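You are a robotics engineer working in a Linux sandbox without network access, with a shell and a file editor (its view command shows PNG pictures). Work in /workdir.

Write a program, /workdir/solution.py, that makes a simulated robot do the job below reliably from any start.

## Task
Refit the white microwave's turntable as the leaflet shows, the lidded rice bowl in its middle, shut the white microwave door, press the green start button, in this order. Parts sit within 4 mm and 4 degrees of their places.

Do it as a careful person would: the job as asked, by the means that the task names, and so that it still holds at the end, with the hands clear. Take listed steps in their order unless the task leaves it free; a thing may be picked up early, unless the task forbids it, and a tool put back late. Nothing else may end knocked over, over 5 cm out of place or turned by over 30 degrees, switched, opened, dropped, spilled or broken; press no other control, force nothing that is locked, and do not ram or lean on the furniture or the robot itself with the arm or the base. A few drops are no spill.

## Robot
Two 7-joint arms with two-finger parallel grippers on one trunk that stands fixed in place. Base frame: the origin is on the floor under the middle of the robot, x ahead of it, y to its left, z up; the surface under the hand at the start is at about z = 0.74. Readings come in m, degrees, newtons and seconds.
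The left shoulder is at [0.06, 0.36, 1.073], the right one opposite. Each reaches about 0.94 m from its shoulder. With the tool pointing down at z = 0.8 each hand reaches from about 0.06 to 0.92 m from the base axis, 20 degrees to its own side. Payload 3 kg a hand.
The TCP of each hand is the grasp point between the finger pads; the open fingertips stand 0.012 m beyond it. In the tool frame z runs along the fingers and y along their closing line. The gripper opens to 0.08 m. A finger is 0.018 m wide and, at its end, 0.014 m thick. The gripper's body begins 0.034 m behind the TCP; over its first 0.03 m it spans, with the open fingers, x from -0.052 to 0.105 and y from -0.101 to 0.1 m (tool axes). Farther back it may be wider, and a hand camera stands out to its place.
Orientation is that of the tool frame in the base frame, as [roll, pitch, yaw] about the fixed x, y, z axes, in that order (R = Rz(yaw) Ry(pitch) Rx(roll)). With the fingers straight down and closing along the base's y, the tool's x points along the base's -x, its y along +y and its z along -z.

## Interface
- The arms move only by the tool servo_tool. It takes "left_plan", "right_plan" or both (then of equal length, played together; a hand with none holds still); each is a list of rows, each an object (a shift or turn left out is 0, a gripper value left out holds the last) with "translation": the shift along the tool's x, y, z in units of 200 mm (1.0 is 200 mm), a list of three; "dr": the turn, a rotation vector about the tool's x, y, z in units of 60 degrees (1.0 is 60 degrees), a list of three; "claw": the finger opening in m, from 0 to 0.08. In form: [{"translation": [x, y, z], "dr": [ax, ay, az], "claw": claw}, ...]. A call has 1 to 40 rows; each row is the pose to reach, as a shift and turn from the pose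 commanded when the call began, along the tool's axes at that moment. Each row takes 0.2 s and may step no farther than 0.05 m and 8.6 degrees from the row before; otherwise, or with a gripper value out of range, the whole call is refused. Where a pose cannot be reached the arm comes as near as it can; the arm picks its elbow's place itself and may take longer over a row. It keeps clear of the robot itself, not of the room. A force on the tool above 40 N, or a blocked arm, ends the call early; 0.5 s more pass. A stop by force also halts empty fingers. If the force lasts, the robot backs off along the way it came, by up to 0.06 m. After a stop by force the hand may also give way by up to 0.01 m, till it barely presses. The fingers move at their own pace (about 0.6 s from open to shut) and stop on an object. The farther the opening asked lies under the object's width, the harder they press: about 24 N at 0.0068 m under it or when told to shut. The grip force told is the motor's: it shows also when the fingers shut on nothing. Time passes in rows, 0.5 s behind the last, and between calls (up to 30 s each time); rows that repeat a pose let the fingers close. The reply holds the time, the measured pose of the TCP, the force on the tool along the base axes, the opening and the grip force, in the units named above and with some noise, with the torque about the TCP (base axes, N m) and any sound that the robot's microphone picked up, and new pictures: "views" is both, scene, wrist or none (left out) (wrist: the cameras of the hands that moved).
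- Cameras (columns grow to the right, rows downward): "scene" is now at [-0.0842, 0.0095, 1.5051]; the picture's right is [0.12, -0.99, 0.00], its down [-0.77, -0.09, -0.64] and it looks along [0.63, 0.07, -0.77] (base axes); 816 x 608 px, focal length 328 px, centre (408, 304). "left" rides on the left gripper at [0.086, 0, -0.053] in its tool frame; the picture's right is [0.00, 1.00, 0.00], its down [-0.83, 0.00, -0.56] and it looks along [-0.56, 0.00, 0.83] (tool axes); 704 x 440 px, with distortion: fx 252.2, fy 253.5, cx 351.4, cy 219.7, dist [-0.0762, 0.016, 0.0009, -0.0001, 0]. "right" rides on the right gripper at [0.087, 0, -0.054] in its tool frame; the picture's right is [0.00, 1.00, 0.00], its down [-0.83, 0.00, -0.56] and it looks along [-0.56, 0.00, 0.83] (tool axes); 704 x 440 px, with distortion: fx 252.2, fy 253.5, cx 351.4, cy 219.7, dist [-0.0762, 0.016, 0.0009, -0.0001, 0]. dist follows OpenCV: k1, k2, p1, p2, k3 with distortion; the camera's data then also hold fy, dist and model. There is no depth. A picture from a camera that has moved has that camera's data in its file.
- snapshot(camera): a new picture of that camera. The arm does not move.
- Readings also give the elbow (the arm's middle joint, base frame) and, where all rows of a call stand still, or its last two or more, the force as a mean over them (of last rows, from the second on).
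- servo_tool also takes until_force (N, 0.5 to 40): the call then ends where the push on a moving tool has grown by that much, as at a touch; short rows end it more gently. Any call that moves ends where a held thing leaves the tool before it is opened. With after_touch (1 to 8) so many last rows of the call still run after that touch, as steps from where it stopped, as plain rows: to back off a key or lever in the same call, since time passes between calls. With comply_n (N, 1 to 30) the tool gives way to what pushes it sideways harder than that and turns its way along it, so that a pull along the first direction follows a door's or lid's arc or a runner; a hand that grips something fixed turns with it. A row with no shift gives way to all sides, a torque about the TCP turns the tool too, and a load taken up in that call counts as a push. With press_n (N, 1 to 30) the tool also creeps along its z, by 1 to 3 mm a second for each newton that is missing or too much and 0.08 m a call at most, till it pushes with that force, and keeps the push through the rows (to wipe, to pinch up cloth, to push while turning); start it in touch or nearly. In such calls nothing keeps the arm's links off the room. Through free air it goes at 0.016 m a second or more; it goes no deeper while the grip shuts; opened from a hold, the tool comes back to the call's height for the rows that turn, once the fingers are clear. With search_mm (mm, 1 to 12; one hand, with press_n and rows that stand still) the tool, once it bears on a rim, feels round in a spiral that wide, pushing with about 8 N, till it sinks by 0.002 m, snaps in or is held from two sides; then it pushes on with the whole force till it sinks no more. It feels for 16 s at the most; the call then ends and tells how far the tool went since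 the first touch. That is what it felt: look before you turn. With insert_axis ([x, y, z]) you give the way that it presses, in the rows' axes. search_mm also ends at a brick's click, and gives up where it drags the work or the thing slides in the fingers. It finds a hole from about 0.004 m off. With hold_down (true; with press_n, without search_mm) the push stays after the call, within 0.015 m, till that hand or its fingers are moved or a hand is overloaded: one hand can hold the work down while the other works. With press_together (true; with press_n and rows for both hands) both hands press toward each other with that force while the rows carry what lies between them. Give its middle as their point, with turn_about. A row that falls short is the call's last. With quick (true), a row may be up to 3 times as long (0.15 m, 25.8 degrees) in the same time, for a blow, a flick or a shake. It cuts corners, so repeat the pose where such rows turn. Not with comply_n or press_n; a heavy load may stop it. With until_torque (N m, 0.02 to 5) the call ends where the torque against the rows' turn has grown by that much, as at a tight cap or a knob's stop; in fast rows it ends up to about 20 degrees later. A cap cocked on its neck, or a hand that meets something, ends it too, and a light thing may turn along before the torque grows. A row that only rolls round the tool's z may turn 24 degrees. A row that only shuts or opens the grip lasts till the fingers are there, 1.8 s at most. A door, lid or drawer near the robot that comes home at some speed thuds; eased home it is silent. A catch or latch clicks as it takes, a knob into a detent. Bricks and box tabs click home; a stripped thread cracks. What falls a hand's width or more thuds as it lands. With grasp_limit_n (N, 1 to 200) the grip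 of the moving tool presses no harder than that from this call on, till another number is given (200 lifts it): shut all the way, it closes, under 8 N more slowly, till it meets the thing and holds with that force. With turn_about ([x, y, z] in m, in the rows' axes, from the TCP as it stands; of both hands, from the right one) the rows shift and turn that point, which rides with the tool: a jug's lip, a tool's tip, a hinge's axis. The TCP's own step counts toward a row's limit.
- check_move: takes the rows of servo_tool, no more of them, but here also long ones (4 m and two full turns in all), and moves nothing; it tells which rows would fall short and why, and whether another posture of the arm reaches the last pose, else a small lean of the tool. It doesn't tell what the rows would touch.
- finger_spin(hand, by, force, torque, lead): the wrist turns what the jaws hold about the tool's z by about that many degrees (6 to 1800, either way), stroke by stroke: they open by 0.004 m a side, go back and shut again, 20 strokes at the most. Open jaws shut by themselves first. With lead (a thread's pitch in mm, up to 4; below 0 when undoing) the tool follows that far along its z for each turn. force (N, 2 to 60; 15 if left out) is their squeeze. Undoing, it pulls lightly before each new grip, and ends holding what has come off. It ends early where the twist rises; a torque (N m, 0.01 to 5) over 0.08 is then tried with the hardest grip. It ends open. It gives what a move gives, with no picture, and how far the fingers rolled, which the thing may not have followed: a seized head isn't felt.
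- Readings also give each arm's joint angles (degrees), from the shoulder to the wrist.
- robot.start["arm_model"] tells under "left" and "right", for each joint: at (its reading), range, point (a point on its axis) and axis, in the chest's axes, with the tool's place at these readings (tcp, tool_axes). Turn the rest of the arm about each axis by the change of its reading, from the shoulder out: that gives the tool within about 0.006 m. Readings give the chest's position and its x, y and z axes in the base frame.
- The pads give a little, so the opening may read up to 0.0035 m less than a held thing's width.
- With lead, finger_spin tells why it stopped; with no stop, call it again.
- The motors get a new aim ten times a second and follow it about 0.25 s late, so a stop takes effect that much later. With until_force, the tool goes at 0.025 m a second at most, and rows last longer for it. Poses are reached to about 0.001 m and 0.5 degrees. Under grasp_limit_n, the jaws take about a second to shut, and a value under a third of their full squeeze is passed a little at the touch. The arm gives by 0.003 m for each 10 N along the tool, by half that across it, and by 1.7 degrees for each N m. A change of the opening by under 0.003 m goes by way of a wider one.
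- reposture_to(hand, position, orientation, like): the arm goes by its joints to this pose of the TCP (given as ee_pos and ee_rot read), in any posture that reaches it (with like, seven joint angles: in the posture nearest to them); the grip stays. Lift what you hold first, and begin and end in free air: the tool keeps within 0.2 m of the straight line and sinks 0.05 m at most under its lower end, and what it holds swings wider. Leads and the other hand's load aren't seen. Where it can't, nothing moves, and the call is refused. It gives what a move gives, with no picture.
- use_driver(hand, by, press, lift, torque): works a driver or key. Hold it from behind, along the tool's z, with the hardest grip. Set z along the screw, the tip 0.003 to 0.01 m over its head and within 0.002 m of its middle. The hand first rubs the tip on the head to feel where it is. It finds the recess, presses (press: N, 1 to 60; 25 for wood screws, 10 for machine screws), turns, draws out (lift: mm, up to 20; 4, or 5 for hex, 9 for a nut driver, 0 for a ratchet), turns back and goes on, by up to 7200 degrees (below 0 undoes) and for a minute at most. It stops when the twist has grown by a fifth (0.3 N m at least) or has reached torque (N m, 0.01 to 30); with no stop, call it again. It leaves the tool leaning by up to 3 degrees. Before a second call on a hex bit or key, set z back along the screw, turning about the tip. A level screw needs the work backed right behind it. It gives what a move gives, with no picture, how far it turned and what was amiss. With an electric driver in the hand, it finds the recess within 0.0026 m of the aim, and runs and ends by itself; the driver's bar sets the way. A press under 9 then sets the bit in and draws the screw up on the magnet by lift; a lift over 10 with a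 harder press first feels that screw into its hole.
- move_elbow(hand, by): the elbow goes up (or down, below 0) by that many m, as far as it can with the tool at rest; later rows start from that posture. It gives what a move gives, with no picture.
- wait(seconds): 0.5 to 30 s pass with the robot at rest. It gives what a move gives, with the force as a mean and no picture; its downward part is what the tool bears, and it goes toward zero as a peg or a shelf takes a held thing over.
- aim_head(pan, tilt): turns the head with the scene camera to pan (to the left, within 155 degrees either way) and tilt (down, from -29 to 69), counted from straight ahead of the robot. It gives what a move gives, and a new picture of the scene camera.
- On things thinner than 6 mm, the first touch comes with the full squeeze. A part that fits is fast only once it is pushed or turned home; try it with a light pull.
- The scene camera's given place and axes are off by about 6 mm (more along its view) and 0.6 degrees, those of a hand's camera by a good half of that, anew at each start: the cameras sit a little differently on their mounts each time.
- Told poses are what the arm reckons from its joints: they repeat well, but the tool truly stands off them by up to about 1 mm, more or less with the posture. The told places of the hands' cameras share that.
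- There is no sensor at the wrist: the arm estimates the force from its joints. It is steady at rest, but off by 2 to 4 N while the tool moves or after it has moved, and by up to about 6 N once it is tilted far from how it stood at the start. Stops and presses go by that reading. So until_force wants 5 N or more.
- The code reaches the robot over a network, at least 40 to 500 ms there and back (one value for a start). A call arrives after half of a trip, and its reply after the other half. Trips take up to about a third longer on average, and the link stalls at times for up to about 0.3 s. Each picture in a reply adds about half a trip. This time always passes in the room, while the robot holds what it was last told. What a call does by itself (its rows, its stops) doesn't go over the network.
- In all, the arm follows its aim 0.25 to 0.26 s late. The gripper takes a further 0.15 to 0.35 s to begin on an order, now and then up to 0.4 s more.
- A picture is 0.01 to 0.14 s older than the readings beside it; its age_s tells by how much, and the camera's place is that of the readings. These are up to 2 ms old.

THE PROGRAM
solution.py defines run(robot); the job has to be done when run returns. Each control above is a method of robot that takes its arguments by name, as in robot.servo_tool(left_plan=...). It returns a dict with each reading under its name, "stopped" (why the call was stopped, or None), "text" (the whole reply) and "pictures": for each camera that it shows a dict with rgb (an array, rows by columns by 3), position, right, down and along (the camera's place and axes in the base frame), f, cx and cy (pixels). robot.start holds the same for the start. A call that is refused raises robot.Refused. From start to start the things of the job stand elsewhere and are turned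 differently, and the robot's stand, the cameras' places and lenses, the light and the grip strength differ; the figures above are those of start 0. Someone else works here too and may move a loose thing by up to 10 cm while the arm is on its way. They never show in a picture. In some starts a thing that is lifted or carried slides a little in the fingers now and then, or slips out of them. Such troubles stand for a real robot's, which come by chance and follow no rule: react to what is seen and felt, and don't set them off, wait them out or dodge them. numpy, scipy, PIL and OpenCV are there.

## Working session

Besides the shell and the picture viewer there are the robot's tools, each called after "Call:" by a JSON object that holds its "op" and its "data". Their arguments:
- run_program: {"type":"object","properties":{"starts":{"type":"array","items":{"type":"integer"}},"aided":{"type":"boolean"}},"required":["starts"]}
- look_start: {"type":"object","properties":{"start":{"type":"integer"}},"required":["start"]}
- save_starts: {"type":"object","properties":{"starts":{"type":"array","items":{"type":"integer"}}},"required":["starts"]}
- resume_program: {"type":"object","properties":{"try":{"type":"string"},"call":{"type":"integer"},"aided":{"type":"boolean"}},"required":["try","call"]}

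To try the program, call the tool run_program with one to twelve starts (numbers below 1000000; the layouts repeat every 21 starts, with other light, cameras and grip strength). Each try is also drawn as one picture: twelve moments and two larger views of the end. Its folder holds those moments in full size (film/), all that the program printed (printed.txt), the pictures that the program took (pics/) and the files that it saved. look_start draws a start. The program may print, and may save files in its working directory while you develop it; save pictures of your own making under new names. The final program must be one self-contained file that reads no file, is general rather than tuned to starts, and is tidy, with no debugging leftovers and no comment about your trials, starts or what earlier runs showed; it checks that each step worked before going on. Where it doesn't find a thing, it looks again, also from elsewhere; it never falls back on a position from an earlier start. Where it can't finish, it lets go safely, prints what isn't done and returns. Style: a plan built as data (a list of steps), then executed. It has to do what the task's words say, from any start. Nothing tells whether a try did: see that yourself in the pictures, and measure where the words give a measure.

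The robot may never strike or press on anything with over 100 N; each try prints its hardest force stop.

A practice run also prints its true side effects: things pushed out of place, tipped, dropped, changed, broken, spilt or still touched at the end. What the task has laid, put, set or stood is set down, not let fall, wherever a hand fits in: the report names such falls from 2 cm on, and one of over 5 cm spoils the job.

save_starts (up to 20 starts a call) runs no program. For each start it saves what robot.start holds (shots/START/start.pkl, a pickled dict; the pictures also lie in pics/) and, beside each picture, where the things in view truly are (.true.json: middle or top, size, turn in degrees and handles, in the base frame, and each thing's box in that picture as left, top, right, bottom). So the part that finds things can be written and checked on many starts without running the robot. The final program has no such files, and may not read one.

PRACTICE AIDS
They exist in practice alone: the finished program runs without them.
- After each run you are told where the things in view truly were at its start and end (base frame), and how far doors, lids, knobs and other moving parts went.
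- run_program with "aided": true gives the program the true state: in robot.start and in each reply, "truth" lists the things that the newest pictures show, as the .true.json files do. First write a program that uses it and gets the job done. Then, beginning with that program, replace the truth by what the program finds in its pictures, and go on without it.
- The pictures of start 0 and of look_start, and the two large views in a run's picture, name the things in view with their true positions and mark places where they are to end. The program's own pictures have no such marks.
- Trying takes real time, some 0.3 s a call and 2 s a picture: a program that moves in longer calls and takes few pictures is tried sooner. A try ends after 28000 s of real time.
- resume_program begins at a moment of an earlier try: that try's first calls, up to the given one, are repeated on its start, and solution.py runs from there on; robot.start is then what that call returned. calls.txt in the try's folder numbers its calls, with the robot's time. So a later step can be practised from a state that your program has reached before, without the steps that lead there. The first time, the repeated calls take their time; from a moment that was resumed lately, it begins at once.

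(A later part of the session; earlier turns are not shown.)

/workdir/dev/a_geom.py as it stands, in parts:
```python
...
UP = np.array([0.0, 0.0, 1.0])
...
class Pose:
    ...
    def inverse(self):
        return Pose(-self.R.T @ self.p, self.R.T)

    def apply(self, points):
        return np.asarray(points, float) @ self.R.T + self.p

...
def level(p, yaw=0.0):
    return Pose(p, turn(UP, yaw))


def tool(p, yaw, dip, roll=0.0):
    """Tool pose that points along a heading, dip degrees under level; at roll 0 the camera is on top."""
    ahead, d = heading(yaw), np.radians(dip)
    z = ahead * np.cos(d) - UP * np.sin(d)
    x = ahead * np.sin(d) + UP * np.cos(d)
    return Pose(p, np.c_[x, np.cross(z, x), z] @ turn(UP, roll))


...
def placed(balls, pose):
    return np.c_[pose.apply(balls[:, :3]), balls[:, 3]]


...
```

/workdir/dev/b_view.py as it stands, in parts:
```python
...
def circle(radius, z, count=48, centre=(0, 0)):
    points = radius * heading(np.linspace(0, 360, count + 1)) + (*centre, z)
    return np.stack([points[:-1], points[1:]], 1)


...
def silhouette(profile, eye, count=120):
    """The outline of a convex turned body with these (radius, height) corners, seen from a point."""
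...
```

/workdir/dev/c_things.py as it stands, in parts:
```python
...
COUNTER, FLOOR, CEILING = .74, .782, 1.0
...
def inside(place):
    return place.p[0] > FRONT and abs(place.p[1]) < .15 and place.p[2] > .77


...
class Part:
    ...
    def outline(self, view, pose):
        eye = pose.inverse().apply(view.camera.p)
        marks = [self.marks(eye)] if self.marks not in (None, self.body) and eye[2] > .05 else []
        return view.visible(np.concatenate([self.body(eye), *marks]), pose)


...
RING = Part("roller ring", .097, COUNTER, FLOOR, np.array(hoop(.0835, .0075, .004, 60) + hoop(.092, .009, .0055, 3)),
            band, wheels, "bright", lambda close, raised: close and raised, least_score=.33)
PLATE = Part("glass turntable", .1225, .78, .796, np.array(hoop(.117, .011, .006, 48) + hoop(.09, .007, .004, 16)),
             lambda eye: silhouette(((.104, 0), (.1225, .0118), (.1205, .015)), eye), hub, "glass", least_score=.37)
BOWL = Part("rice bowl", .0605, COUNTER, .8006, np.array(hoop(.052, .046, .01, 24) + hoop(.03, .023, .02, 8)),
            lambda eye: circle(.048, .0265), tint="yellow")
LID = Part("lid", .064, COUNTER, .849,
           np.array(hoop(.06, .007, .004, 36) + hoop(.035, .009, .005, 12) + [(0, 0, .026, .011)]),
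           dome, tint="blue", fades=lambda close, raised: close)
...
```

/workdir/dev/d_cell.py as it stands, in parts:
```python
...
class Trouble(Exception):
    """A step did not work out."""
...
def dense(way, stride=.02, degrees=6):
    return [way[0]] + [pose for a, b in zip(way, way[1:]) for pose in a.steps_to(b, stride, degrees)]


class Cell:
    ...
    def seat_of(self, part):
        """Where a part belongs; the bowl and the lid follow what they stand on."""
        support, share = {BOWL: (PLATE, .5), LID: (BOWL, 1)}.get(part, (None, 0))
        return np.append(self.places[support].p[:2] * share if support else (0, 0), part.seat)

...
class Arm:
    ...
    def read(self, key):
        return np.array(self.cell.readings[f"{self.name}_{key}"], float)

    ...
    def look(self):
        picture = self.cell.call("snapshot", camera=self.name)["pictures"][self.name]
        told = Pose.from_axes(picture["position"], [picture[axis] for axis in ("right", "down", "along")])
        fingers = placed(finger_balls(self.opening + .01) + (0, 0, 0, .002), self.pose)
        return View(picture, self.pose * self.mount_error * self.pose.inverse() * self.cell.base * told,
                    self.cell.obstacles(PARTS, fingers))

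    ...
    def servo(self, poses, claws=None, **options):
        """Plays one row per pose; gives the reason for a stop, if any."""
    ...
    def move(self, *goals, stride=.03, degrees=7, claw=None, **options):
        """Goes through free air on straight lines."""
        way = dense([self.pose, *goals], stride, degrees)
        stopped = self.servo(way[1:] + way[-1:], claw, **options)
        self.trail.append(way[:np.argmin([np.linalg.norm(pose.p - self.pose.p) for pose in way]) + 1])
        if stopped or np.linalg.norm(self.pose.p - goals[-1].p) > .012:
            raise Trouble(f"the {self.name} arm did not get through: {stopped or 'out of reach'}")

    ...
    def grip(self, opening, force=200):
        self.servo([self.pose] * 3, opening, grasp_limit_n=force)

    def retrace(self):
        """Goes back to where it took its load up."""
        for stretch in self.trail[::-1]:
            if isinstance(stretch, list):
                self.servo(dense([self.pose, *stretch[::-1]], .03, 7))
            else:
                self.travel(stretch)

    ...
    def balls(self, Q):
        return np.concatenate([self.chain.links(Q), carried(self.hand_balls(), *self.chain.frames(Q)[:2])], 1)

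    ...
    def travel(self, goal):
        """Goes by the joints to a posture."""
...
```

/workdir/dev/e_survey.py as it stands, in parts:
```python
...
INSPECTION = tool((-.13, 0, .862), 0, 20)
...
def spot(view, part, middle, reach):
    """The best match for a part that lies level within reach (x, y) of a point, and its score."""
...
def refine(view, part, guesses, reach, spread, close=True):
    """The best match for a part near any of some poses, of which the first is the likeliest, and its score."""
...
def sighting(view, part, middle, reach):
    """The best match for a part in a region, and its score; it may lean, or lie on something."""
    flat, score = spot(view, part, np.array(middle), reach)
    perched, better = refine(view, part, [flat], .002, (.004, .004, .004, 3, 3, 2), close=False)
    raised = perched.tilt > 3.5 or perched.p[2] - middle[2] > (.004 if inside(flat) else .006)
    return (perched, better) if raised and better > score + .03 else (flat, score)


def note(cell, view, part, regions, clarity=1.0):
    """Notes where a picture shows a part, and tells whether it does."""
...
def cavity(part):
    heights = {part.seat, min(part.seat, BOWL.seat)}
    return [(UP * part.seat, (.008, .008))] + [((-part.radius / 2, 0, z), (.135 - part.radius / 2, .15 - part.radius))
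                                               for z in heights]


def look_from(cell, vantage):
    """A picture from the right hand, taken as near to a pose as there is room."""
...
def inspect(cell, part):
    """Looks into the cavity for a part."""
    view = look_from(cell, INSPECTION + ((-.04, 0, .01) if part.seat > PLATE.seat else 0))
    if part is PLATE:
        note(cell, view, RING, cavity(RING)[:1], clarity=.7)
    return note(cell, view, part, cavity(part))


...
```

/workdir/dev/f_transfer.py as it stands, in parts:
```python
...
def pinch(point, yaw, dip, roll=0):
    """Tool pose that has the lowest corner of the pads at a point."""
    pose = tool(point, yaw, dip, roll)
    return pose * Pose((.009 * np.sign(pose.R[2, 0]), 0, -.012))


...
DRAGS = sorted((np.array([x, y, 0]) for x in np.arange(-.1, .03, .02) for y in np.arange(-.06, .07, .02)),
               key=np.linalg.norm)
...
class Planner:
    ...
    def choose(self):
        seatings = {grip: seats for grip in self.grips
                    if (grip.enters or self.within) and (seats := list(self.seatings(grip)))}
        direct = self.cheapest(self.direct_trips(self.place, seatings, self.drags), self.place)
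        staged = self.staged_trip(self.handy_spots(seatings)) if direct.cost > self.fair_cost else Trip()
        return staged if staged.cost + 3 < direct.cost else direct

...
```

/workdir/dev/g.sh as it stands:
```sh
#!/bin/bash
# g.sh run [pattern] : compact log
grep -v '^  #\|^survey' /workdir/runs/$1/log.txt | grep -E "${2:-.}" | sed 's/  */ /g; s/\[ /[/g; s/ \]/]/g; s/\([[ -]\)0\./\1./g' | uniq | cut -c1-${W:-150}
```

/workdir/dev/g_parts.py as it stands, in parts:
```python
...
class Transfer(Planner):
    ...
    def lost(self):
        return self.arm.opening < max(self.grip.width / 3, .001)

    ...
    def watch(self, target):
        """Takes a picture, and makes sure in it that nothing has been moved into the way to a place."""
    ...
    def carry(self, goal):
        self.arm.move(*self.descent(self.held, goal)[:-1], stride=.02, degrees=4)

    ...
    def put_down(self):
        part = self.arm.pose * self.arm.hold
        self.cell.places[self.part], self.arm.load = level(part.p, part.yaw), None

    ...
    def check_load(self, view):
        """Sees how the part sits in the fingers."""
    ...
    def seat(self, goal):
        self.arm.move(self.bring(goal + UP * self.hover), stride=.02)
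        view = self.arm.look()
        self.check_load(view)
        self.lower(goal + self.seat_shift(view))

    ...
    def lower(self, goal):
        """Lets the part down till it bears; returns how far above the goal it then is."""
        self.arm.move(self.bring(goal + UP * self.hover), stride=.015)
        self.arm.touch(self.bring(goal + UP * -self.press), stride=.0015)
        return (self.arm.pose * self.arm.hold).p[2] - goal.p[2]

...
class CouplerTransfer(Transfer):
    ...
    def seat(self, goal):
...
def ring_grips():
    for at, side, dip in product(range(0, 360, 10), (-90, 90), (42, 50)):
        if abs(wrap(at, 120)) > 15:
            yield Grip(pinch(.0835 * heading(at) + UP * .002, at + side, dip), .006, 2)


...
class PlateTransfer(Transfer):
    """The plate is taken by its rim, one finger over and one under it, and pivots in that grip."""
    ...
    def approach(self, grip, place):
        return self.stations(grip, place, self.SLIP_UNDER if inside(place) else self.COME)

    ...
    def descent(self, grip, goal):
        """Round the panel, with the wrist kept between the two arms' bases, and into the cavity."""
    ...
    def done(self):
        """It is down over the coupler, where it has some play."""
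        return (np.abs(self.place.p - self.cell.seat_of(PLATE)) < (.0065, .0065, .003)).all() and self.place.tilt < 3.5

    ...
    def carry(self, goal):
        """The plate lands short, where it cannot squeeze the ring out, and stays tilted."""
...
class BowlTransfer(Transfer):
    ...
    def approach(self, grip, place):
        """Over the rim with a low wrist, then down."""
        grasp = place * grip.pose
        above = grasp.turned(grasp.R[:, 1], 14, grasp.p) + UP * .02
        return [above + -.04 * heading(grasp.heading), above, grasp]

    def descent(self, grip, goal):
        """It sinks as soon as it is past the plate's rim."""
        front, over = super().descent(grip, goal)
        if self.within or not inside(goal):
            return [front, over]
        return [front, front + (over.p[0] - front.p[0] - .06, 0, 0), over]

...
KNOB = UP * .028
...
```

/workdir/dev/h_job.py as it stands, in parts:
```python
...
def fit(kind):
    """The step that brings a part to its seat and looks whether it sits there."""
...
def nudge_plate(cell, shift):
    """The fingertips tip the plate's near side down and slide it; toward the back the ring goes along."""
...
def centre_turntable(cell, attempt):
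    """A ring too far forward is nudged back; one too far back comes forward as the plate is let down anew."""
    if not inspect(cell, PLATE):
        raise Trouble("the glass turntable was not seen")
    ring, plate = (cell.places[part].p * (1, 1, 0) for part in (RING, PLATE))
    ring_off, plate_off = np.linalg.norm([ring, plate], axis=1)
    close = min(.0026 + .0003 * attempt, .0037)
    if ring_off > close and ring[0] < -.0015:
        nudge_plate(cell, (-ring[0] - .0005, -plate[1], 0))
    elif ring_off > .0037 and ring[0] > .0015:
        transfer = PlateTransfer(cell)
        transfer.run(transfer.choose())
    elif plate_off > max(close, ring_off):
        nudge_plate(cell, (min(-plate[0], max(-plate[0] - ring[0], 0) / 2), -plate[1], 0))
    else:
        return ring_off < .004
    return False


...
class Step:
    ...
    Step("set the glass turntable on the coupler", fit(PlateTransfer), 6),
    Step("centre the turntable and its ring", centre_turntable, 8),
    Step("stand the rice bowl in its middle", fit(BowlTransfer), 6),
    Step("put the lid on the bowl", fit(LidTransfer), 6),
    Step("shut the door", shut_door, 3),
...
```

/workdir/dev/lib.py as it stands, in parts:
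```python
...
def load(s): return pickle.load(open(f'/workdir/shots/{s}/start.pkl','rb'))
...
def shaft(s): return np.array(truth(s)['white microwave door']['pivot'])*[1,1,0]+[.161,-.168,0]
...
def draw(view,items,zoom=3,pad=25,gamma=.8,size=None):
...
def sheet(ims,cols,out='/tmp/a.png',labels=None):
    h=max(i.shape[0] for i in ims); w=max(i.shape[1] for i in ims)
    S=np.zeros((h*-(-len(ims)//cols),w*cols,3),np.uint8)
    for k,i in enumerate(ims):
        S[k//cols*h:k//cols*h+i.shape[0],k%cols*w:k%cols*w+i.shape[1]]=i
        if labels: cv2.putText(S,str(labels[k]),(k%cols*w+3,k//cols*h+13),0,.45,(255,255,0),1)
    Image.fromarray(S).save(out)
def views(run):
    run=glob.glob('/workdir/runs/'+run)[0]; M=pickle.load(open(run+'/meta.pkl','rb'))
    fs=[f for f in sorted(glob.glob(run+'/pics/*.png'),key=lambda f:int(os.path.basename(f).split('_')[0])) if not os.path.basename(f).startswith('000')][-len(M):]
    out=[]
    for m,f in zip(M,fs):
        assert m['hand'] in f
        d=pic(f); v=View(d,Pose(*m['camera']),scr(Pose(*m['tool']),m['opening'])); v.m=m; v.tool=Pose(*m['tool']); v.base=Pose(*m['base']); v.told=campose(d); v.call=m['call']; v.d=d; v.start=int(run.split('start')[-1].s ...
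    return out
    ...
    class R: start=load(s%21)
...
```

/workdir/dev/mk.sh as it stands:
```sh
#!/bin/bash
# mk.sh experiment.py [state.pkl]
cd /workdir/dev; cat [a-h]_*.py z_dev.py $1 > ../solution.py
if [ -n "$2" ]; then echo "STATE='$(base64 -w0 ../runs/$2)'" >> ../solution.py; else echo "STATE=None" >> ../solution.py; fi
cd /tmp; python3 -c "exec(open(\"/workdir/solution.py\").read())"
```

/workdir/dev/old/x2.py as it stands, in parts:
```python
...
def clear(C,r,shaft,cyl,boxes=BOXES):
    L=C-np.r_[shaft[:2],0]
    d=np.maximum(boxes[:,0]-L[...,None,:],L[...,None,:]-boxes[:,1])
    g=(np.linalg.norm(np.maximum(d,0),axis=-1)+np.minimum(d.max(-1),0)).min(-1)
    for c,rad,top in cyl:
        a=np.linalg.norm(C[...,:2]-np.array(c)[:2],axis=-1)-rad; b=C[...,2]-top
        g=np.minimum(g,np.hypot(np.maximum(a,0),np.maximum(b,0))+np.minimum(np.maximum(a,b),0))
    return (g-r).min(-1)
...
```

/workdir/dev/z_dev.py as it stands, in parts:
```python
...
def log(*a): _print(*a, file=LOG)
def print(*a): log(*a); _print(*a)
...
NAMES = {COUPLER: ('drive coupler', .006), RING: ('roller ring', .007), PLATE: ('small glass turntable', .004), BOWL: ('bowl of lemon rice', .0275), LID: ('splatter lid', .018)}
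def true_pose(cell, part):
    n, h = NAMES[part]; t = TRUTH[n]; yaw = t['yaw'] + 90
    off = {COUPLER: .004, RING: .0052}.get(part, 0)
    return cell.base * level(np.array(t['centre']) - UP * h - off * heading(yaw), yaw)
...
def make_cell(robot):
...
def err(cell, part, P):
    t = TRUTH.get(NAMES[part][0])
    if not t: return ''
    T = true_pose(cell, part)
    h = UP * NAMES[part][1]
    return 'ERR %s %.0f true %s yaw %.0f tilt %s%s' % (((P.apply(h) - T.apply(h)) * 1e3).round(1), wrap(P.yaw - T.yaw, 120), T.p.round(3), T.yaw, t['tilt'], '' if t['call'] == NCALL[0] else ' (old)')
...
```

```bash
cd /workdir/dev && cat > t41.py <<'E'
import pickle,glob,sys,re,numpy as np
def P(t,off):
    y=np.radians(t['yaw']+90); return np.array(t['centre'][:2])-off*np.array([np.cos(y),np.sin(y)])
for d in sorted(sum((glob.glob('/workdir/runs/'+g) for g in sys.argv[1:]),[])):
    try: M=pickle.load(open(d+'/meta.pkl','rb'))
    except Exception: continue
    L=open(d+'/log.txt').read().split('\n'); c=0; S=None
    for m in M:
        if 'white microwave door' in m['truth']: S=np.array(m['truth']['white microwave door']['pivot'][:2])+(.161,-.168)
    if S is None: S=np.array({0:(.731,.16),1:(.731,.16),10:(.731,.16),5:(.781,.06),11:(.781,-.04),14:(.781,-.04),**{k:(.781,.11) for k in (2,3,4,18,19)},**{k:(.781,.01) for k in (6,16,17)},**{k:(.731,.06) for k in (7,8,9,13)},**{k:(.681,.11) for k in (12,15,20)}}[int(d.split('start')[1].split('_')[0])%21])
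    M=[m for m in M if 'roller ring' in m['truth'] and 'small glass turntable' in m['truth']]
    def st(m):
        r,p=m['truth']['roller ring'],m['truth']['small glass turntable']
        return 'R%d,%d y%d P%d,%d'%(*np.round((P(r,.0052)-S)*1e3),(r['yaw']+150)%120-60,*np.round((P(p,0)-S)*1e3))
    for l in L:
        if l.startswith('  #'): c=int(l.split()[0][1:])
        if l.startswith('nudge'):
            a=[m for m in M if m['call']<=c]; b=[m for m in M if m['call']>c]
            if a and b: print(d.split('/')[-1][:12],st(a[-1]),'+',(np.array(re.findall(r'-?\d+\.\d*',l)[:2],float)*1e3).round(1),'->',st(b[0]))
E
python3 t41.py '04[1-6]_*'; ls x*.py | tr '\n' ' '; ls -d /workdir/runs/04[1-5]*
```

```text
043_start1 R0,4 y-14 P0,0 + [-1.8  0.3] -> R0,4 y-14 P-1,-1
043_start1 R0,4 y-14 P-1,-1 + [0.8 1.2] -> R0,4 y-14 P0,0
043_start1 R0,4 y-14 P0,0 + [-1.1 -0.3] -> R0,4 y-14 P-1,0
043_start1 R0,4 y-14 P-1,0 + [0.1 1. ] -> R0,4 y-14 P-1,0
043_start1 R0,4 y-14 P-1,0 + [-1. -0.] -> R0,4 y-14 P-1,0
043_start1 R0,4 y-14 P-1,0 + [ 0.9 -0.6] -> R1,4 y-14 P-1,-1
043_start1 R1,4 y-14 P-1,-1 + [-0.8  0.9] -> R1,4 y-14 P0,0
043_start10 R2,5 y-22 P2,0 + [-1.6 -0.6] -> R2,5 y-22 P0,0
043_start10 R2,5 y-22 P0,0 + [-1.5 -1.4] -> R2,4 y-22 P-1,0
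043_start10 R2,4 y-22 P-1,0 + [-1.  -0.3] -> R2,4 y-22 P-1,-1
043_start10 R2,4 y-22 P-1,-1 + [-0.9  0.5] -> R2,4 y-22 P-2,-1
043_start10 R2,4 y-22 P-2,-1 + [3.4 0.7] -> R5,5 y-22 P1,0
043_start10 R5,5 y-22 P1,0 + [-2.9  0.1] -> R4,5 y-22 P-1,-1
043_start10 R4,5 y-22 P-1,-1 + [0.9 1.2] -> R5,5 y-22 P-1,-1
043_start11 R1,4 y-22 P-1,-1 + [3.  0.6] -> R4,4 y-22 P1,-1
043_start11 R4,4 y-22 P1,-1 + [-1.6  0. ] -> R4,4 y-22 P0,-1
043_start11 R4,4 y-22 P0,-1 + [1.1 0. ] -> R5,4 y-22 P1,0
043_start11 R5,4 y-22 P1,0 + [-0.2 -1.3] -> R5,4 y-22 P0,-1
043_start11 R5,4 y-22 P0,-1 + [ 1.6 -0. ] -> R5,5 y-21 P0,0
043_start11 R5,5 y-21 P0,0 + [ 1.1 -1.4] -> R5,5 y-21 P0,0
043_start11 R5,5 y-21 P0,0 + [ 1.3 -1.6] -> R5,5 y-20 P0,0
043_start13 R1,3 y-22 P1,-1 + [-3.7  0.6] -> R1,3 y-22 P-1,0
043_start13 R1,3 y-22 P-1,0 + [0.5 1. ] -> R2,3 y-22 P-1,0
043_start13 R2,3 y-22 P-1,0 + [-1.8  0.4] -> R2,3 y-22 P-2,0
043_start13 R2,3 y-22 P-2,0 + [1.4 0.2] -> R3,3 y-22 P-1,0
043_start13 R3,3 y-22 P-1,0 + [-0.7 -0.6] -> R3,3 y-22 P-2,0
043_start13 R3,3 y-22 P-2,0 + [1.4 0.5] -> R4,3 y-22 P-1,0
043_start13 R4,3 y-22 P-1,0 + [-0.4 -0.8] -> R4,3 y-22 P-1,0
043_start7 R-7,2 y-12 P-2,-1 + [ 7.3 -0.5] -> R0,2 y-12 P4,-1
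043_start7 R0,2 y-12 P4,-1 + [-4.1  2.3] -> R0,2 y-12 P0,0
043_start8 R0,2 y-13 P2,0 + [-2.7  0.1] -> R0,2 y-13 P-1,-1
043_start9 R1,1 y-12 P2,-1 + [-3.7  0. ] -> R1,1 y-12 P-1,-1
046_start23 R-7,2 y-7 P-3,-1 + [5.8 2.1] -> R-1,4 y-8 P2,0
046_start26 R0,-3 y2 P1,-2 + [2.9 2.8] -> R2,-1 y2 P3,-1
046_start31 R-3,0 y-10 P0,0 + [ 3.6 -0.3] -> R0,1 y-10 P2,0
046_start31 R0,1 y-10 P2,0 + [-4.7 -0.9] -> R0,0 y-10 P-2,0
046_start33 R-7,2 y-8 P-3,-1 + [7.2 1.4] -> R-1,3 y-7 P3,-1
x1.py x2.py x3.py x_main.py x_nudge.py x_re.py /workdir/runs/041_start7
/workdir/runs/042_start7
/workdir/runs/043_start1
/workdir/runs/043_start10
/workdir/runs/043_start11
/workdir/runs/043_start13
/workdir/runs/043_start19
/workdir/runs/043_start7
/workdir/runs/043_start8
/workdir/runs/043_start9
/workdir/runs/044_start11
/workdir/runs/045_start11
```

```bash
cd /workdir/dev && cat x_nudge.py; grep -v '^  #' ../runs/042_start7/log.txt | cut -c1-170 | head -30; grep STATE ../runs/046_start24/log.txt
```

```text
def sh(cell,a,tag):
    a.look(); o=true_pose(cell,COUPLER).p
    log(tag,'tcp',(a.pose.p*1e3).round(1),'F',a.read('wrist_force').round(1),*[(n,((true_pose(cell,p).p-o)*1e3).round(1)[:2].tolist(),TRUTH[NAMES[p][0]]['tilt'],round(true_pose(cell,p).yaw)) for n,p in (('R',RING),('P',PLATE))])
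def run(robot):
    cell=make_cell(robot); cell.readings.update(robot.start); a=cell.right
    cell.places[PLATE]=level((0,0,.796))
    a.grip(0)
    for x,depth,shift in ((-.06,2,(4,0)),(-.06,2,(-2,3)),(-.06,4,(0,-3)),(-.06,4,(-3,0)),(-.095,8,(6,-2)),(-.06,3,(-3,2)),(-.095,8,(0,-3)),(-.06,3,(0,3)),(-.095,8,(-3,0)),(-.06,3,(3,0)),(-.095,6,(0,3)),(-.095,6,(3,-3))):
        P=pinch((x,0,.8006),0,42); s=np.append(shift,0)/1e3; d=UP*-depth/1e3
        a.move(P+UP*.005,stride=.01)
        a.move(P+d,P+d,P+d+s,P+d+s,P+UP*.005+s,stride=.002); sh(cell,a,'%s %s %s'%(x,depth,shift))
-0.06 2 (4, 0) tcp [-59.1   0.3 819.8] F [ 1.6 -1.4 -2.2] ('R', [-6.4, 2.6], 0, -12) ('P', [-1.3, -0.5], 0, 25)
-0.06 2 (-2, 3) tcp [-64.9   3.1 819.8] F [ 1.9 -2.  -4.3] ('R', [-5.4, 2.6], 0, -12) ('P', [-2.3, 0.5], 0, 24)
-0.06 4 (0, -3) tcp [-62.9  -2.9 819.8] F [ 1.5 -1.5 -3.3] ('R', [-5.4, 2.6], 0, -12) ('P', [-2.3, -1.5], 0, 24)
-0.06 4 (-3, 0) tcp [-65.7   0.  820.4] F [ 0.8 -1.1 -3.4] ('R', [-5.5, 1.8], 0, -12) ('P', [-3.4, -2.3], 0, 24)
-0.095 8 (6, -2) tcp [-92.   -2.  819.6] F [ 2.4 -1.7 -4.3] ('R', [0.5, 0.8], 0, -12) ('P', [2.6, -3.3], 0, 25)
-0.06 3 (-3, 2) tcp [-66.5   2.  820.9] F [ 3.2 -0.9 -4.1] ('R', [0.5, 0.8], 0, -12) ('P', [2.6, -3.3], 0, 25)
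-0.095 8 (0, -3) tcp [-98.4  -2.9 819.9] F [ 1.4 -0.9 -3.4] ('R', [0.5, 0.8], 0, -12) ('P', [1.6, -3.3], 0, 26)
-0.06 3 (0, 3) tcp [-63.    3.1 820.6] F [ 0.9 -2.5 -4.9] ('R', [0.5, 0.8], 0, -12) ('P', [1.6, -3.3], 0, 26)
-0.095 8 (-3, 0) tcp [-101.2    0.1  820.2] F [ 2.2 -1.3 -3.7] ('R', [0.5, 0.8], 0, -12) ('P', [-0.4, -2.3], 0, 26)
-0.06 3 (3, 0) tcp [-59.9   0.9 820. ] F [ 1.3 -1.6 -4.4] ('R', [0.5, 0.8], 0, -12) ('P', [-0.4, -2.3], 0, 26)
-0.095 6 (0, 3) tcp [-98.1   3.3 820.3] F [ 2.  -1.8 -3.7] ('R', [1.5, 0.8], 0, -12) ('P', [-0.4, -0.3], 0, 26)
-0.095 6 (3, -3) tcp [-95.   -2.3 819.9] F [ 0.9 -2.1 -3.6] ('R', [3.5, -0.3], 0, -11) ('P', [1.6, -1.3], 0, 27)
STATE 0 call 12 t 26.5 (array([ 0.2, -1.5,  0.1]), np.float64(0.44))
STATE 1 call 62 t 142.3 
STATE 2 call 98 t 215.4 
STATE 3 call 126 t 282.7 
```

```bash
cd /workdir/dev && cat > x_nudge.py <<'E'
def sh(cell,a,tag):
    a.look(); o=np.array([.0002,-.0015,0])
    log(tag,'F',a.read('wrist_force').round(1),*[(n,((true_pose(cell,p).p-o)*1e3).round(1)[:2].tolist(),TRUTH[NAMES[p][0]]['tilt'],round(true_pose(cell,p).yaw)) for n,p in (('R',RING),('P',PLATE))])
def run(robot):
    cell=make_cell(robot); cell.readings.update(robot.start); a=cell.right
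    a.grip(0); sh(cell,a,'start')
    P=pinch((-.095,0,.8006),0,42); a.move(P+UP*.02); a.move(P+UP*.004,stride=.01)
    for d in (3,7,9,11,13):
        a.move(P+UP*-d/1e3,stride=.002); sh(cell,a,'depth %d'%d)
    a.move(P+UP*.004,stride=.002); sh(cell,a,'up')
    for x,depth,shift in ((-.095,11,(-4,0)),(-.095,11,(0,-4)),(-.095,5,(0,4)),(-.095,11,(0,-4)),(-.095,13,(0,4)),(-.095,13,(4,0)),(-.095,13,(-4,0))):
        s=np.append(shift,0)/1e3; d=UP*-depth/1e3
        a.move(P+UP*.004,P+d,P+d,P+d+s,P+d+s,P+UP*.005+s,stride=.002); sh(cell,a,'%s %s %s'%(x,depth,shift))
E
./mk.sh x_nudge.py 046_start24/state_3.pkl
```

```text
(no output)
```

Call:
{"op": "resume_program", "data": {"try": "046_start24", "call": 126, "aided": true}}

```text
start 24: the program ran to its end; ended at 339 s after 30 calls; force stops 0; side effects: none; picture: runs/047_start24/film.png
truly, at the start (base frame, m): roller ring middle [0.524, 0.179, 0.747], turned -78.0 degrees; small glass turntable middle [0.67, -0.351, 0.784], turned -97.0 degrees; bowl of lemon rice middle [0.492, -0.024, 0.767], turned -90.0 degrees; splatter lid middle [0.589, -0.165, 0.758], turned -97.0 degrees; drive coupler middle [0.613, 0.028, 0.746], turned -92.0 degrees; white microwave door middle [0.452, 0.265, 0.89], turned to 90.0 degrees (shut 0.0, open 90.0); green start button middle [0.616, -0.135, 0.812], slid to -0.0 (shut 0.0, open 0.003); white microwave time dial middle [0.609, -0.113, 0.89], turned to 0.0 degrees (shut 0.0, open 300.0); turntable leaflet middle [0.767, 0.055, 1.153], turned -90.0 degrees; red stop button middle [0.616, -0.091, 0.812], slid to -0.0 (shut 0.0, open 0.003); drying stand middle [0.67, -0.351, 0.76], turned -97.0 degrees; turntable drive shaft middle [0.781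, 0.11, 0.787], turned to 0.0 degrees (shut 0.0, open 90.0)
truly, at the end (base frame, m): roller ring middle [0.805, 0.109, 0.79], turned -103.0 degrees; small glass turntable middle [0.778, 0.11, 0.8], turned -75.0 degrees; bowl of lemon rice middle [0.492, -0.024, 0.767], turned -90.0 degrees; splatter lid middle [0.589, -0.165, 0.758], turned -97.0 degrees; drive coupler middle [0.784, 0.111, 0.789], turned -72.0 degrees; white microwave door middle [0.452, 0.265, 0.89], turned to 90.0 degrees (shut 0.0, open 90.0); green start button middle [0.616, -0.135, 0.812], slid to -0.0 (shut 0.0, open 0.003); turntable drive shaft middle [0.781, 0.11, 0.787], turned to -1.4 degrees (shut 0.0, open 90.0); red stop button middle [0.616, -0.091, 0.812], slid to -0.0 (shut 0.0, open 0.003); turntable leaflet middle [0.767, 0.055, 1.153], turned -90.0 degrees
truly, parts that move: white microwave door turns from 0 (shut) to 90 (open) degrees: 90 at the start, 90 to 90 on the way, 90 at the end; green start button slides from 0 (shut) to 3 (open) mm: -0 at the start, -0 to -0 on the way, -0 at the end; white microwave time dial turns from 0 (shut) to 300 (open) degrees: 0 at the start, 0 to 0 on the way, 0 at the end; red stop button slides from 0 (shut) to 3 (open) mm: -0 at the start, -0 to -0 on the way, -0 at the end; turntable drive shaft turns from 0 (shut) to 90 (open) degrees: 0 at the start, -1.4 to 0 on the way, -1.4 at the end
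```

```bash
cd /workdir/dev && ./g.sh '047_*'
```

```text
start F [-3.1 -1.6 -2.6] ('R', [-.1, 5.1], 0, -13) ('P', [2.0, -.0], 0, 14)
depth 3 F [-2.5 -2. 2.4] ('R', [-.1, 5.1], 0, -13) ('P', [2.0, -.0], 0, 14)
depth 7 F [-1.3 -.8 6.] ('R', [-.1, 5.1], 1, -13) ('P', [2.0, -.0], 6, 14)
depth 9 F [-1.5 -.8 7.8] ('R', [.9, 5.1], 5, -13) ('P', [1.0, -.0], 10, 14)
depth 11 F [-1.4 -1.4 12.] ('R', [.9, 5.1], 5, -13) ('P', [1.0, -.0], 10, 14)
depth 13 F [-2.8 -4.4 19.2] ('R', [.9, 5.1], 5, -13) ('P', [1.0, -.0], 10, 14)
up F [-.5 -1.6 3.6] ('R', [1.9, 4.1], 1, -13) ('P', [-.0, -.0], 6, 14)
-.095 11 (-4, 0) F [-2.8 -.6 .3] ('R', [2.9, 4.1], 0, -13) ('P', [-2.0, -1.1], 0, 14)
-.095 11 (0, -4) F [.1 -2.1 -1.3] ('R', [3.9, 3.1], 0, -12) ('P', [-3.0, -2.1], 0, 16)
-.095 5 (0, 4) F [-2.6 -1.6 -1.1] ('R', [3.9, 3.1], 0, -12) ('P', [-3.0, -.1], 0, 15)
-.095 11 (0, -4) F [-1.5 -1.5 -.4] ('R', [4.9, 2.1], 1, -12) ('P', [-4.0, -2.1], 1, 17)
-.095 13 (0, 4) F [-1.4 -.6 -.5] ('R', [6.9, 2.1], 1, -12) ('P', [-4.0, .9], 1, 16)
-.095 13 (4, 0) F [-2.7 -1.4 .] ('R', [10.9, 2.1], 1, -12) ('P', [-1.0, .9], 1, 16)
-.095 13 (-4, 0) F [-2.1 -2.3 -.3] ('R', [18.9, .3], 1, -13) ('P', [-3.0, -.1], 0, 15)
```

```bash
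cd /workdir/dev && cat > t42.py <<'E'
from lib import *
log=lambda *a:0
for r in sorted(glob.glob('/workdir/runs/046_*')+glob.glob('/workdir/runs/043_*')):
    V=views(os.path.basename(r)); S=V[-1].base.apply(shaft(V[-1].start))*(1,1,0); o=[]
    W=[v for v in V if v.m['by'][1]=='inspect' and true_pose(v,PLATE) and inside(true_pose(v,PLATE))]
    a=[v for v in W if v.tool.p[0]>-.15][-1:]; b=[v for v in W if true_pose(v,LID) and inside(true_pose(v,LID))][-1:]
    for v in a+b:
        for p in (RING,PLATE):
            P,s=sighting(v,p,*cavity(p)[0]); o.append('%s %.2f t%.0f'%(((P.p-true_pose(v,p).p+S)*1e3).round(1)[:2],s,P.tilt))
        v.fields.clear()
    print(r[-7:],' | '.join(o))
E
python3 t42.py | sed 's/  */ /g'
```

```text
_start1 [1.6 0. ] 0.40 t0 | [ 0.2 -0.3] 0.47 t0
start10 [-0.1 -0.1] 0.36 t0 | [-0.5 0.3] 0.48 t0
start11 [0.6 0.6] 0.32 t0 | [-0.9 0.9] 0.44 t0
start13 [0.4 0.4] 0.41 t0 | [ 1.2 -0. ] 0.51 t0
start19 [0.9 0.4] 0.47 t0 | [1.7 0.4] 0.58 t0 | [0.4 1.1] 0.29 t0 | [-0.3 0.6] 0.40 t0
_start7 [1. 0.1] 0.49 t0 | [-0.5 -0.1] 0.47 t0 | [1.2 1. ] 0.25 t0 | [-0.5 0.9] 0.41 t0
_start8 [1.5 0.1] 0.40 t0 | [0.1 0.4] 0.46 t0 | [ 0.8 -0.5] 0.25 t0 | [-0.7 -0.5] 0.40 t0
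_start9 [0.4 0.9] 0.46 t0 | [0.6 0.9] 0.57 t0 | [0.8 1.3] 0.26 t0 | [-0.7 1.1] 0.45 t0
start21 [ 1. -0.4] 0.56 t0 | [0.9 0.4] 0.57 t0 | [ 1.1 -0.1] 0.30 t0 | [-0. 0.2] 0.40 t0
start23 [ 1.1 -0.5] 0.47 t0 | [ 0.8 -0.4] 0.44 t0 | [ 1.1 -1.5] 0.28 t0 | [ 2.7 -1.7] 0.37 t0
start24 [1.3 0. ] 0.53 t0 | [0.7 0.1] 0.56 t0
start26 [-1.8 0.4] 0.44 t0 | [-1.4 -0.2] 0.53 t0 | [-1.6 0.7] 0.30 t0 | [0.7 0.7] 0.37 t0
start27 [0.4 0.7] 0.43 t0 | [1.6 0.9] 0.60 t0 | [-16.1 6.5] 0.14 t0 | [-0. 1.4] 0.53 t0
start31 [0.2 0.8] 0.49 t0 | [-0.8 -0. ] 0.57 t0 | [0.7 1.4] 0.30 t0 | [-0.5 0.8] 0.44 t0
start32 [0.4 0.6] 0.53 t0 | [-0.4 1.1] 0.56 t0 | [0.6 0.6] 0.30 t0 | [-0.8 0.6] 0.41 t0
start33 [ 1.2 -0. ] 0.51 t0 | [-0.2 0.1] 0.60 t0 | [ 1.1 -0.1] 0.30 t0 | [1.9 0.8] 0.45 t0
start36 [ 0.4 -0.4] 0.49 t0 | [ 0. -0.3] 0.53 t0 | [ 0.8 -0.3] 0.27 t0 | [0. 0.1] 0.38 t0
start37 [ 0.8 -0.3] 0.55 t0 | [0.3 0.4] 0.56 t0 | [ 0.6 -0.8] 0.33 t0 | [ 0.2 -0.6] 0.44 t0
start39 [ 1.2 -0.6] 0.56 t0 | [0.1 0.1] 0.57 t0 | [ 0.9 -0.9] 0.33 t0 | [-0.8 0.4] 0.41 t0
start41 [-0.9 -0.5] 0.37 t0 | [-0.9 0.3] 0.43 t0 | [-0.4 -0.1] 0.23 t0 | [-0.7 0.5] 0.39 t0
```

```bash
cd /workdir/dev && cat > t43.py <<'E'
from lib import *
log=lambda *a:0
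ims=[];lab=[]
for r in sorted(glob.glob('/workdir/runs/046_*')+glob.glob('/workdir/runs/043_*')):
    V=views(os.path.basename(r)); S=V[-1].base.apply(shaft(V[-1].start))*(1,1,0); o=[]
    for v in [v for v in V if v.m['by'][1]=='inspect' and true_pose(v,LID) and inside(true_pose(v,LID))][:1]:
        T=true_pose(v,LID); F,s=spot(v,LID,UP*LID.seat,(.008,.008)); P,s2=refine(v,LID,[F],.002,(.004,.004,.004,3,3,2),close=False)
        B,s3=spot(v,BOWL,UP*BOWL.seat,(.008,.008)); TB=true_pose(v,BOWL)
        print(r[-7:],'true',((T.p-S-UP*LID.seat)*1e3).round(0),v.m['truth']['splatter lid']['tilt'],'flat',(F.p*1e3).round(1)[:2],'%.2f'%s,'free',((P.p-UP*LID.seat)*1e3).round(1),np.degrees(P.R[:2,2]).round(1),'%.2f'%s2,'bowl',((TB.p-S)*1e3).round()[:2],(B.p*1e3).round(1)[:2],'%.2f'%s3)
        if r[-2:] in ('23','27','31','41'): ims.append(draw(v,[(circle(.07,-.015),P),(LID.outline(v,P),P)],size=(520,400),pad=40)); lab.append(r[-7:])
        v.fields.clear()
sheet(ims,2,labels=lab)
E
python3 t43.py | sed 's/  */ /g'
```

```text
start19 true [4. 1. 0.] 0 flat [3.7 1.6] 0.78 free [ 4.5 1.5 -0.7] [ 0.1 -0.3] 0.79 bowl [4. 1.] [1.9 1.3] 0.14
_start7 true [-0. 1. -0.] 0 flat [1. 1.2] 0.68 free [ 2.1 1.3 -1.6] [ 0.6 -0.3] 0.75 bowl [-0. 1.] [-1.1 1.1] 0.11
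_start8 true [-2. 1. 0.] 0 flat [-2.6 0.1] 0.63 free [-0.4 -0. -2.7] [ 0.7 -0.4] 0.77 bowl [-1. 1.] [-4.5 -0.6] 0.12
_start9 true [4. 0. 0.] 0 flat [3.6 0.7] 0.78 free [ 3.8 0.7 -0.2] [0.1 0. ] 0.78 bowl [3. 0.] [0.9 0.8] 0.14
start21 true [-2. -0. -0.] 0 flat [-1.8 -0.1] 0.70 free [-0.4 -0. -1.7] [ 0.5 -0.1] 0.77 bowl [-2. -0.] [-3.8 -0.4] 0.12
start23 true [-3. 2. 4.] 4 flat [4.5 0. ] 0.42 free [-1.4 0.5 0.5] [ 5. -1.] 0.74 bowl [-0. 1.] [-2. -0.] 0.14
start26 true [ 4. -1. 0.] 0 flat [ 3.2 -0.7] 0.76 free [ 4.1 -0.7 -0.9] [ 0.2 -0.1] 0.77 bowl [ 4. -1.] [ 0.8 -0.5] 0.14
start27 true [-59. 4. -22.] 32 flat [-9.6 -3.5] 0.01 free [-9.7 -4.1 -0.1] [ 0.1 -0.1] 0.01 bowl [50. -6.] [ 2. -6.] 0.00
start31 true [ 2. 1. -0.] 0 flat [2.3 1.2] 0.75 free [ 2.4 1.1 -0.5] [0.4 0.1] 0.76 bowl [1. 1.] [-0.1 1.3] 0.13
start32 true [2. 2. 0.] 0 flat [1.9 2.4] 0.70 free [ 2.9 2.5 -1.5] [ 0.6 -0.3] 0.75 bowl [1. 2.] [-1.1 1.8] 0.12
start33 true [-0. 3. -0.] 0 flat [-0.9 2.6] 0.79 free [-0.2 2.6 -0.8] [ 0.3 -0.4] 0.80 bowl [-0. 3.] [-2.3 2.3] 0.14
start36 true [4. 1. 0.] 0 flat [5. 0.8] 0.76 free [ 5.6 0.7 -0.8] [ 0.4 -0.1] 0.77 bowl [4. 1.] [2.8 1.1] 0.11
start37 true [1. 2. 0.] 0 flat [1.7 0.4] 0.69 free [ 3. 0.7 -1.9] [ 0.6 -0.5] 0.77 bowl [2. 1.] [-0.1 0.2] 0.12
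start39 true [ 0. -0. 0.] 0 flat [-0.2 -1. ] 0.64 free [ 1.6 -0.9 -2.3] [ 0.6 -0.1] 0.78 bowl [ 1. -1.] [-2.1 -1.2] 0.12
start41 true [-0. 2. 0.] 0 flat [0.7 1.5] 0.75 free [ 1.3 1.5 -0.8] [ 0.4 -0.4] 0.77 bowl [-0. 2.] [-1.1 1.7] 0.11
```

View /tmp/a.png

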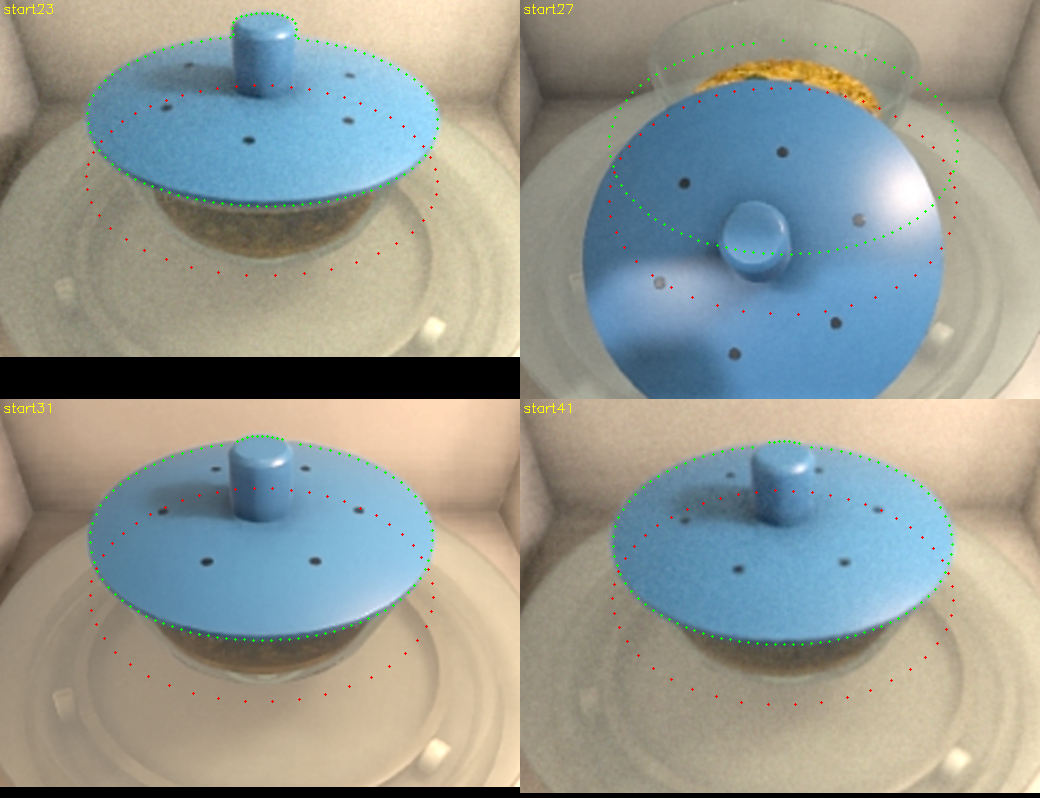

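```bash
cd /workdir/dev && python3 rep.py <<'E'
@@ a_geom.py
from dataclasses import dataclass
==>
from dataclasses import dataclass, replace
@@ c_things.py
    least_score: float = .3
==>
    least_score: float = .3
    least_tilt: float = 3.5     # that a picture can tell from lying level
@@ c_things.py
COUPLER = Part("drive coupler"
==>
def flanks(eye):
    """The sides of the bowl and of the rice in it."""
    profiles = ((30.5, 4), (45.7, 21.7), (47.8, 28)), ((34.7, 4), (49.6, 21.5), (56.7, 40), (60.2, 55))
    outline = np.concatenate([silhouette(np.array(profile) / 1000, eye) for profile in profiles])
    return outline[np.ptp(outline[..., 2], axis=1) > .0005]


COUPLER = Part("drive coupler"
@@ c_things.py
RING = Part("roller ring", .097, COUNTER, FLOOR,
==>
RING = Part("roller ring", .097, COUNTER, .7826,
@@ c_things.py
           dome, tint="blue", fades=lambda close, raised: close)
==>
           dome, tint="blue", fades=lambda close, raised: close, least_tilt=2)
BOWL_FROM_THE_SIDE = replace(BOWL, body=flanks, tint=None)
@@ e_survey.py
    raised = perched.tilt > 3.5 or
==>
    raised = perched.tilt > part.least_tilt or
@@ e_survey.py
def inspect(cell, part):
    """Looks into the cavity for a part."""
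    view = look_from(cell, INSPECTION + ((-.04, 0, .01) if part.seat > PLATE.seat else 0))
    if part is PLATE:
        note(cell, view, RING, cavity(RING)[:1], clarity=.7)
    return note(cell, view, part, cavity(part))
==>
def inspect(cell, part):
    """Looks into the cavity for a part; with the plate, the ring under it is noted too."""
    laden = BOWL in cell.places and inside(cell.places[BOWL])
    view = look_from(cell, INSPECTION + ((-.04, 0, .01) if laden else 0))
    clarity = .8 if laden and part is PLATE else 1
    if part is PLATE:
        note(cell, view, RING, cavity(RING)[:1], .7 * clarity)
    return note(cell, view, part, cavity(part), clarity)
@@ d_cell.py
    def seated(self, part):
        place = self.places[part]
        return np.linalg.norm(place.p - self.seat_of(part)) < .0036 and place.tilt < 3.5
==>
    def seated(self, part, within):
        place = self.places[part]
        offset = place.p - self.seat_of(part)
        return np.linalg.norm(offset) < within and offset[2] < .003 and place.tilt < part.least_tilt
@@ d_cell.py
        """Goes back to where it took its load up."""
        for stretch in self.trail[::-1]:
            if isinstance(stretch, list):
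                self.servo(dense([self.pose, *stretch[::-1]], .03, 7))
            else:
                self.travel(stretch)
==>
        """Takes its load back by the way it came, till that bears again."""
        for number, stretch in reversed(list(enumerate(self.trail))):
            if not isinstance(stretch, list):
                self.travel(stretch)
            elif number:
                self.servo(dense([self.pose, *stretch[::-1]], .03, 7))
            else:
                self.servo(dense([self.pose, *stretch[::-1]], .004, 2), until_force=12)
@@ g_parts.py
    arm = grip = None
    press = .002        # how far under its place the part is aimed
    slide = .01         # how far it may have slid in the fingers
    sinkings = (0, .0035, .007, .01)
==>
    arm = grip = taken_at = None
    tolerance = .0033   # how far off its seat the part may be seen in the end
    press = .002        # how far under its place it is aimed
    slide = .01         # how far it may have slid in the fingers
    leeway = np.inf     # with more sag than this it is put back for a new grip
    sinkings = (0, .0035, .007, .01)
@@ g_parts.py
            if inside(trip.goal):
                self.seat(trip.goal)
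            else:
                self.check_load(self.watch(trip.goal))
                self.lower(trip.goal)
==>
            (self.seat if inside(trip.goal) else self.lower)(trip.goal)
@@ g_parts.py
        return self.cell.seated(self.part) and
==>
        return self.cell.seated(self.part, self.tolerance) and
@@ g_parts.py
        arm = self.arm
        if arm.load and self.lost():
            self.put_down()
        elif arm.load:
            arm.retrace()
            arm.load, self.cell.places[self.part] = None, self.place
        arm.grip(max(arm.opening, self.grip.opening))
        if np.linalg.norm(arm.pose.p - (self.place * self.grip.pose).p) < .05:
            arm.servo(dense([arm.pose, *self.approach(self.grip, self.place)[1::-1]], .008))
==>
        arm, place = self.arm, self.place
        if arm.load and self.lost():
            self.put_down()
        elif arm.load:
            arm.retrace()
            place = place + (arm.pose.p - self.taken_at.p) * (1, 1, 0)
            arm.load, self.cell.places[self.part] = None, place
        arm.grip(max(arm.opening, self.grip.opening))
        if np.linalg.norm(arm.pose.p - (place * self.grip.pose).p) < .05:
            arm.servo(dense([arm.pose, *self.approach(self.grip, place)[1::-1]], .008))
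@@ g_parts.py
        self.arm.move(*self.descent(self.held, goal)[:-1], stride=.02, degrees=4)

==>
        self.arm.move(*self.descent(self.held, goal)[:-1], stride=.02, degrees=4)
        self.check_load(self.watch(goal))

@@ g_parts.py
        self.arm.load, self.arm.hold, self.arm.trail = self.part, hold, []
==>
        self.arm.load, self.arm.hold, self.arm.trail, self.taken_at = self.part, hold, [], self.arm.pose
@@ g_parts.py
        arm.hold = arm.pose.inverse() * seen

==>
        arm.hold = arm.pose.inverse() * seen
        sag = arm.pose.p[2] - self.grip.pose.p[2] + part.balls[:, 2].min() - placed(part.balls, seen)[:, 2].min()
        if sag > self.leeway * (1 + len(self.cell.failures) / 4) and not inside(seen):
            raise Trouble(f"the {part.name} has sagged in the fingers")

@@ g_parts.py
    part, grips, press, fair_cost = RING, list(ring_grips()), .0003, 16
==>
    part, grips, press, leeway, fair_cost = RING, list(ring_grips()), .0009, .004, 16
@@ g_parts.py
    part, hands, drags, carry_height, slide, may_swing = PLATE, ("right",), DRAGS[:1], .915, .003, False
==>
    part, hands, drags, carry_height, may_swing = PLATE, ("right",), DRAGS[:1], .915, False
    tolerance, slide = .007, .003
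@@ g_parts.py
        """It is down over the coupler, where it has some play."""
        return (np.abs(self.place.p - self.cell.seat_of(PLATE)) < (.0065, .0065, .003)).all() and self.place.tilt < 3.5
==>
XXX
@@ g_parts.py
    def done(self):
XXX

==>

@@ g_parts.py
            super().carry(goal)
            self.arm.grip(0, 16)
==>
            self.arm.move(*self.descent(self.held, goal)[:-1], stride=.02, degrees=4)
            self.arm.grip(0, 16)
@@ g_parts.py
    part, carry_height, hover = LID, .864, .011
==>
    part, carry_height, hover, tolerance, leeway = LID, .864, .011, .007, .004
@@ g_parts.py
    @staticmethod
    def on_bowl(place):
==>
    def __init__(self, cell):
        super().__init__(cell)
        self.place = level(self.place.apply(KNOB) - KNOB)

    @staticmethod
    def on_bowl(place):
@@ g_parts.py
        return [over + (-.172, 0, .1), over + (-.13, 0, .01), over + (-.1, 0, 0)] * (not self.within) + [over, over]
==>
        return [over, over] if self.within else [over + (-.172, 0, .1), over + (-.133, 0, .002), over]

    def seat_shift(self, view):
        bowl = self.cell.places[BOWL]
        seen, score = refine(view, BOWL_FROM_THE_SIDE, [bowl], .005, (.003, .003, .001, 0, 0, 0))
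        log('   ref', seen.p - bowl.p, round(float(score), 2), err(self.cell, BOWL, seen))
        return (seen.p - bowl.p) * (1, 1, 0) * (score > .42)

    def bring(self, goal):
        """Under the roof the wrist has no room to rise."""
        pose = super().bring(goal)
        return pose + UP * min(LID.seat + self.hover + self.grip.pose.p[2] - pose.p[2], 0)
@@ h_job.py
    """A ring too far forward is nudged back; one too far back comes forward as the plate is let down anew."""
==>
    """A ring off to the front or a side is nudged; one too far back comes forward as the plate is let down anew."""
@@ h_job.py
    close = min(.0026 + .0003 * attempt, .0037)
    if ring_off > close and ring[0] < -.0015:
        nudge_plate(cell, (-ring[0] - .0005, -plate[1], 0))
    elif ring_off > .0037 and ring[0] > .0015:
        transfer = PlateTransfer(cell)
        transfer.run(transfer.choose())
    elif plate_off > max(close, ring_off):
        nudge_plate(cell, (min(-plate[0], max(-plate[0] - ring[0], 0) / 2), -plate[1], 0))
    else:
        return ring_off < .004
    return False
==>
    laden = inside(cell.places[BOWL])
    close = (.0036 if laden else .0026) + .0002 * attempt
    in_the_way = ring_off > close and plate @ ring < -.002 * ring_off
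    if ring_off > close and ring[0] < abs(ring[1]) - .0015 and not in_the_way:
        nudge_plate(cell, (max(-ring[0] - .0008, abs(ring[1]) / 3), -ring[1], 0))
    elif max(ring_off, -plate[0]) > max(close, .0034) and ring[0] > .0015 and not laden:
        transfer = PlateTransfer(cell)
        transfer.run(transfer.choose())
    elif plate_off > max(close, ring_off) or in_the_way:
        nudge_plate(cell, (min(-plate[0], max(-plate[0] - ring[0], 0) / 2), -plate[1], 0))
    else:
        return ring_off < .0045
    return False
@@ h_job.py
fit(CouplerTransfer), 8),
==>
fit(CouplerTransfer), 10),
@@ h_job.py
fit(RingTransfer), 7),
==>
fit(RingTransfer), 14),
@@ h_job.py
    Step("centre the turntable and its ring", centre_turntable, 8),
    Step("stand the rice bowl in its middle", fit(BowlTransfer), 6),
    Step("put the lid on the bowl", fit(LidTransfer), 6),
==>
    Step("centre the turntable and its ring", centre_turntable, 10),
    Step("stand the rice bowl in its middle", fit(BowlTransfer), 8),
    Step("put the lid on the bowl", fit(LidTransfer), 10),
    Step("see that the turntable is still centred", centre_turntable, 6),
E
grep -n -B3 -A3 "def slips" g_parts.py | sed -n 8,20p
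```

```text
--
276-        if abs(skew := wrap(yaw - self.cell.places[COUPLER].yaw, 120)) < 20:
277-            yield (skew / 10) ** 2, level((0, 0, PLATE.seat), yaw)
278-
279:    def slips(self, pose):
280-        about = self.arm.pose
281-        return [pose.turned(about.R[:, 0], pitch, about.p).turned(about.R[:, 2], roll, about.p)
282-                for pitch, roll in product(sorted(range(-14, 15, 2), key=abs), (0, -3, 3, -6, 6))]
```

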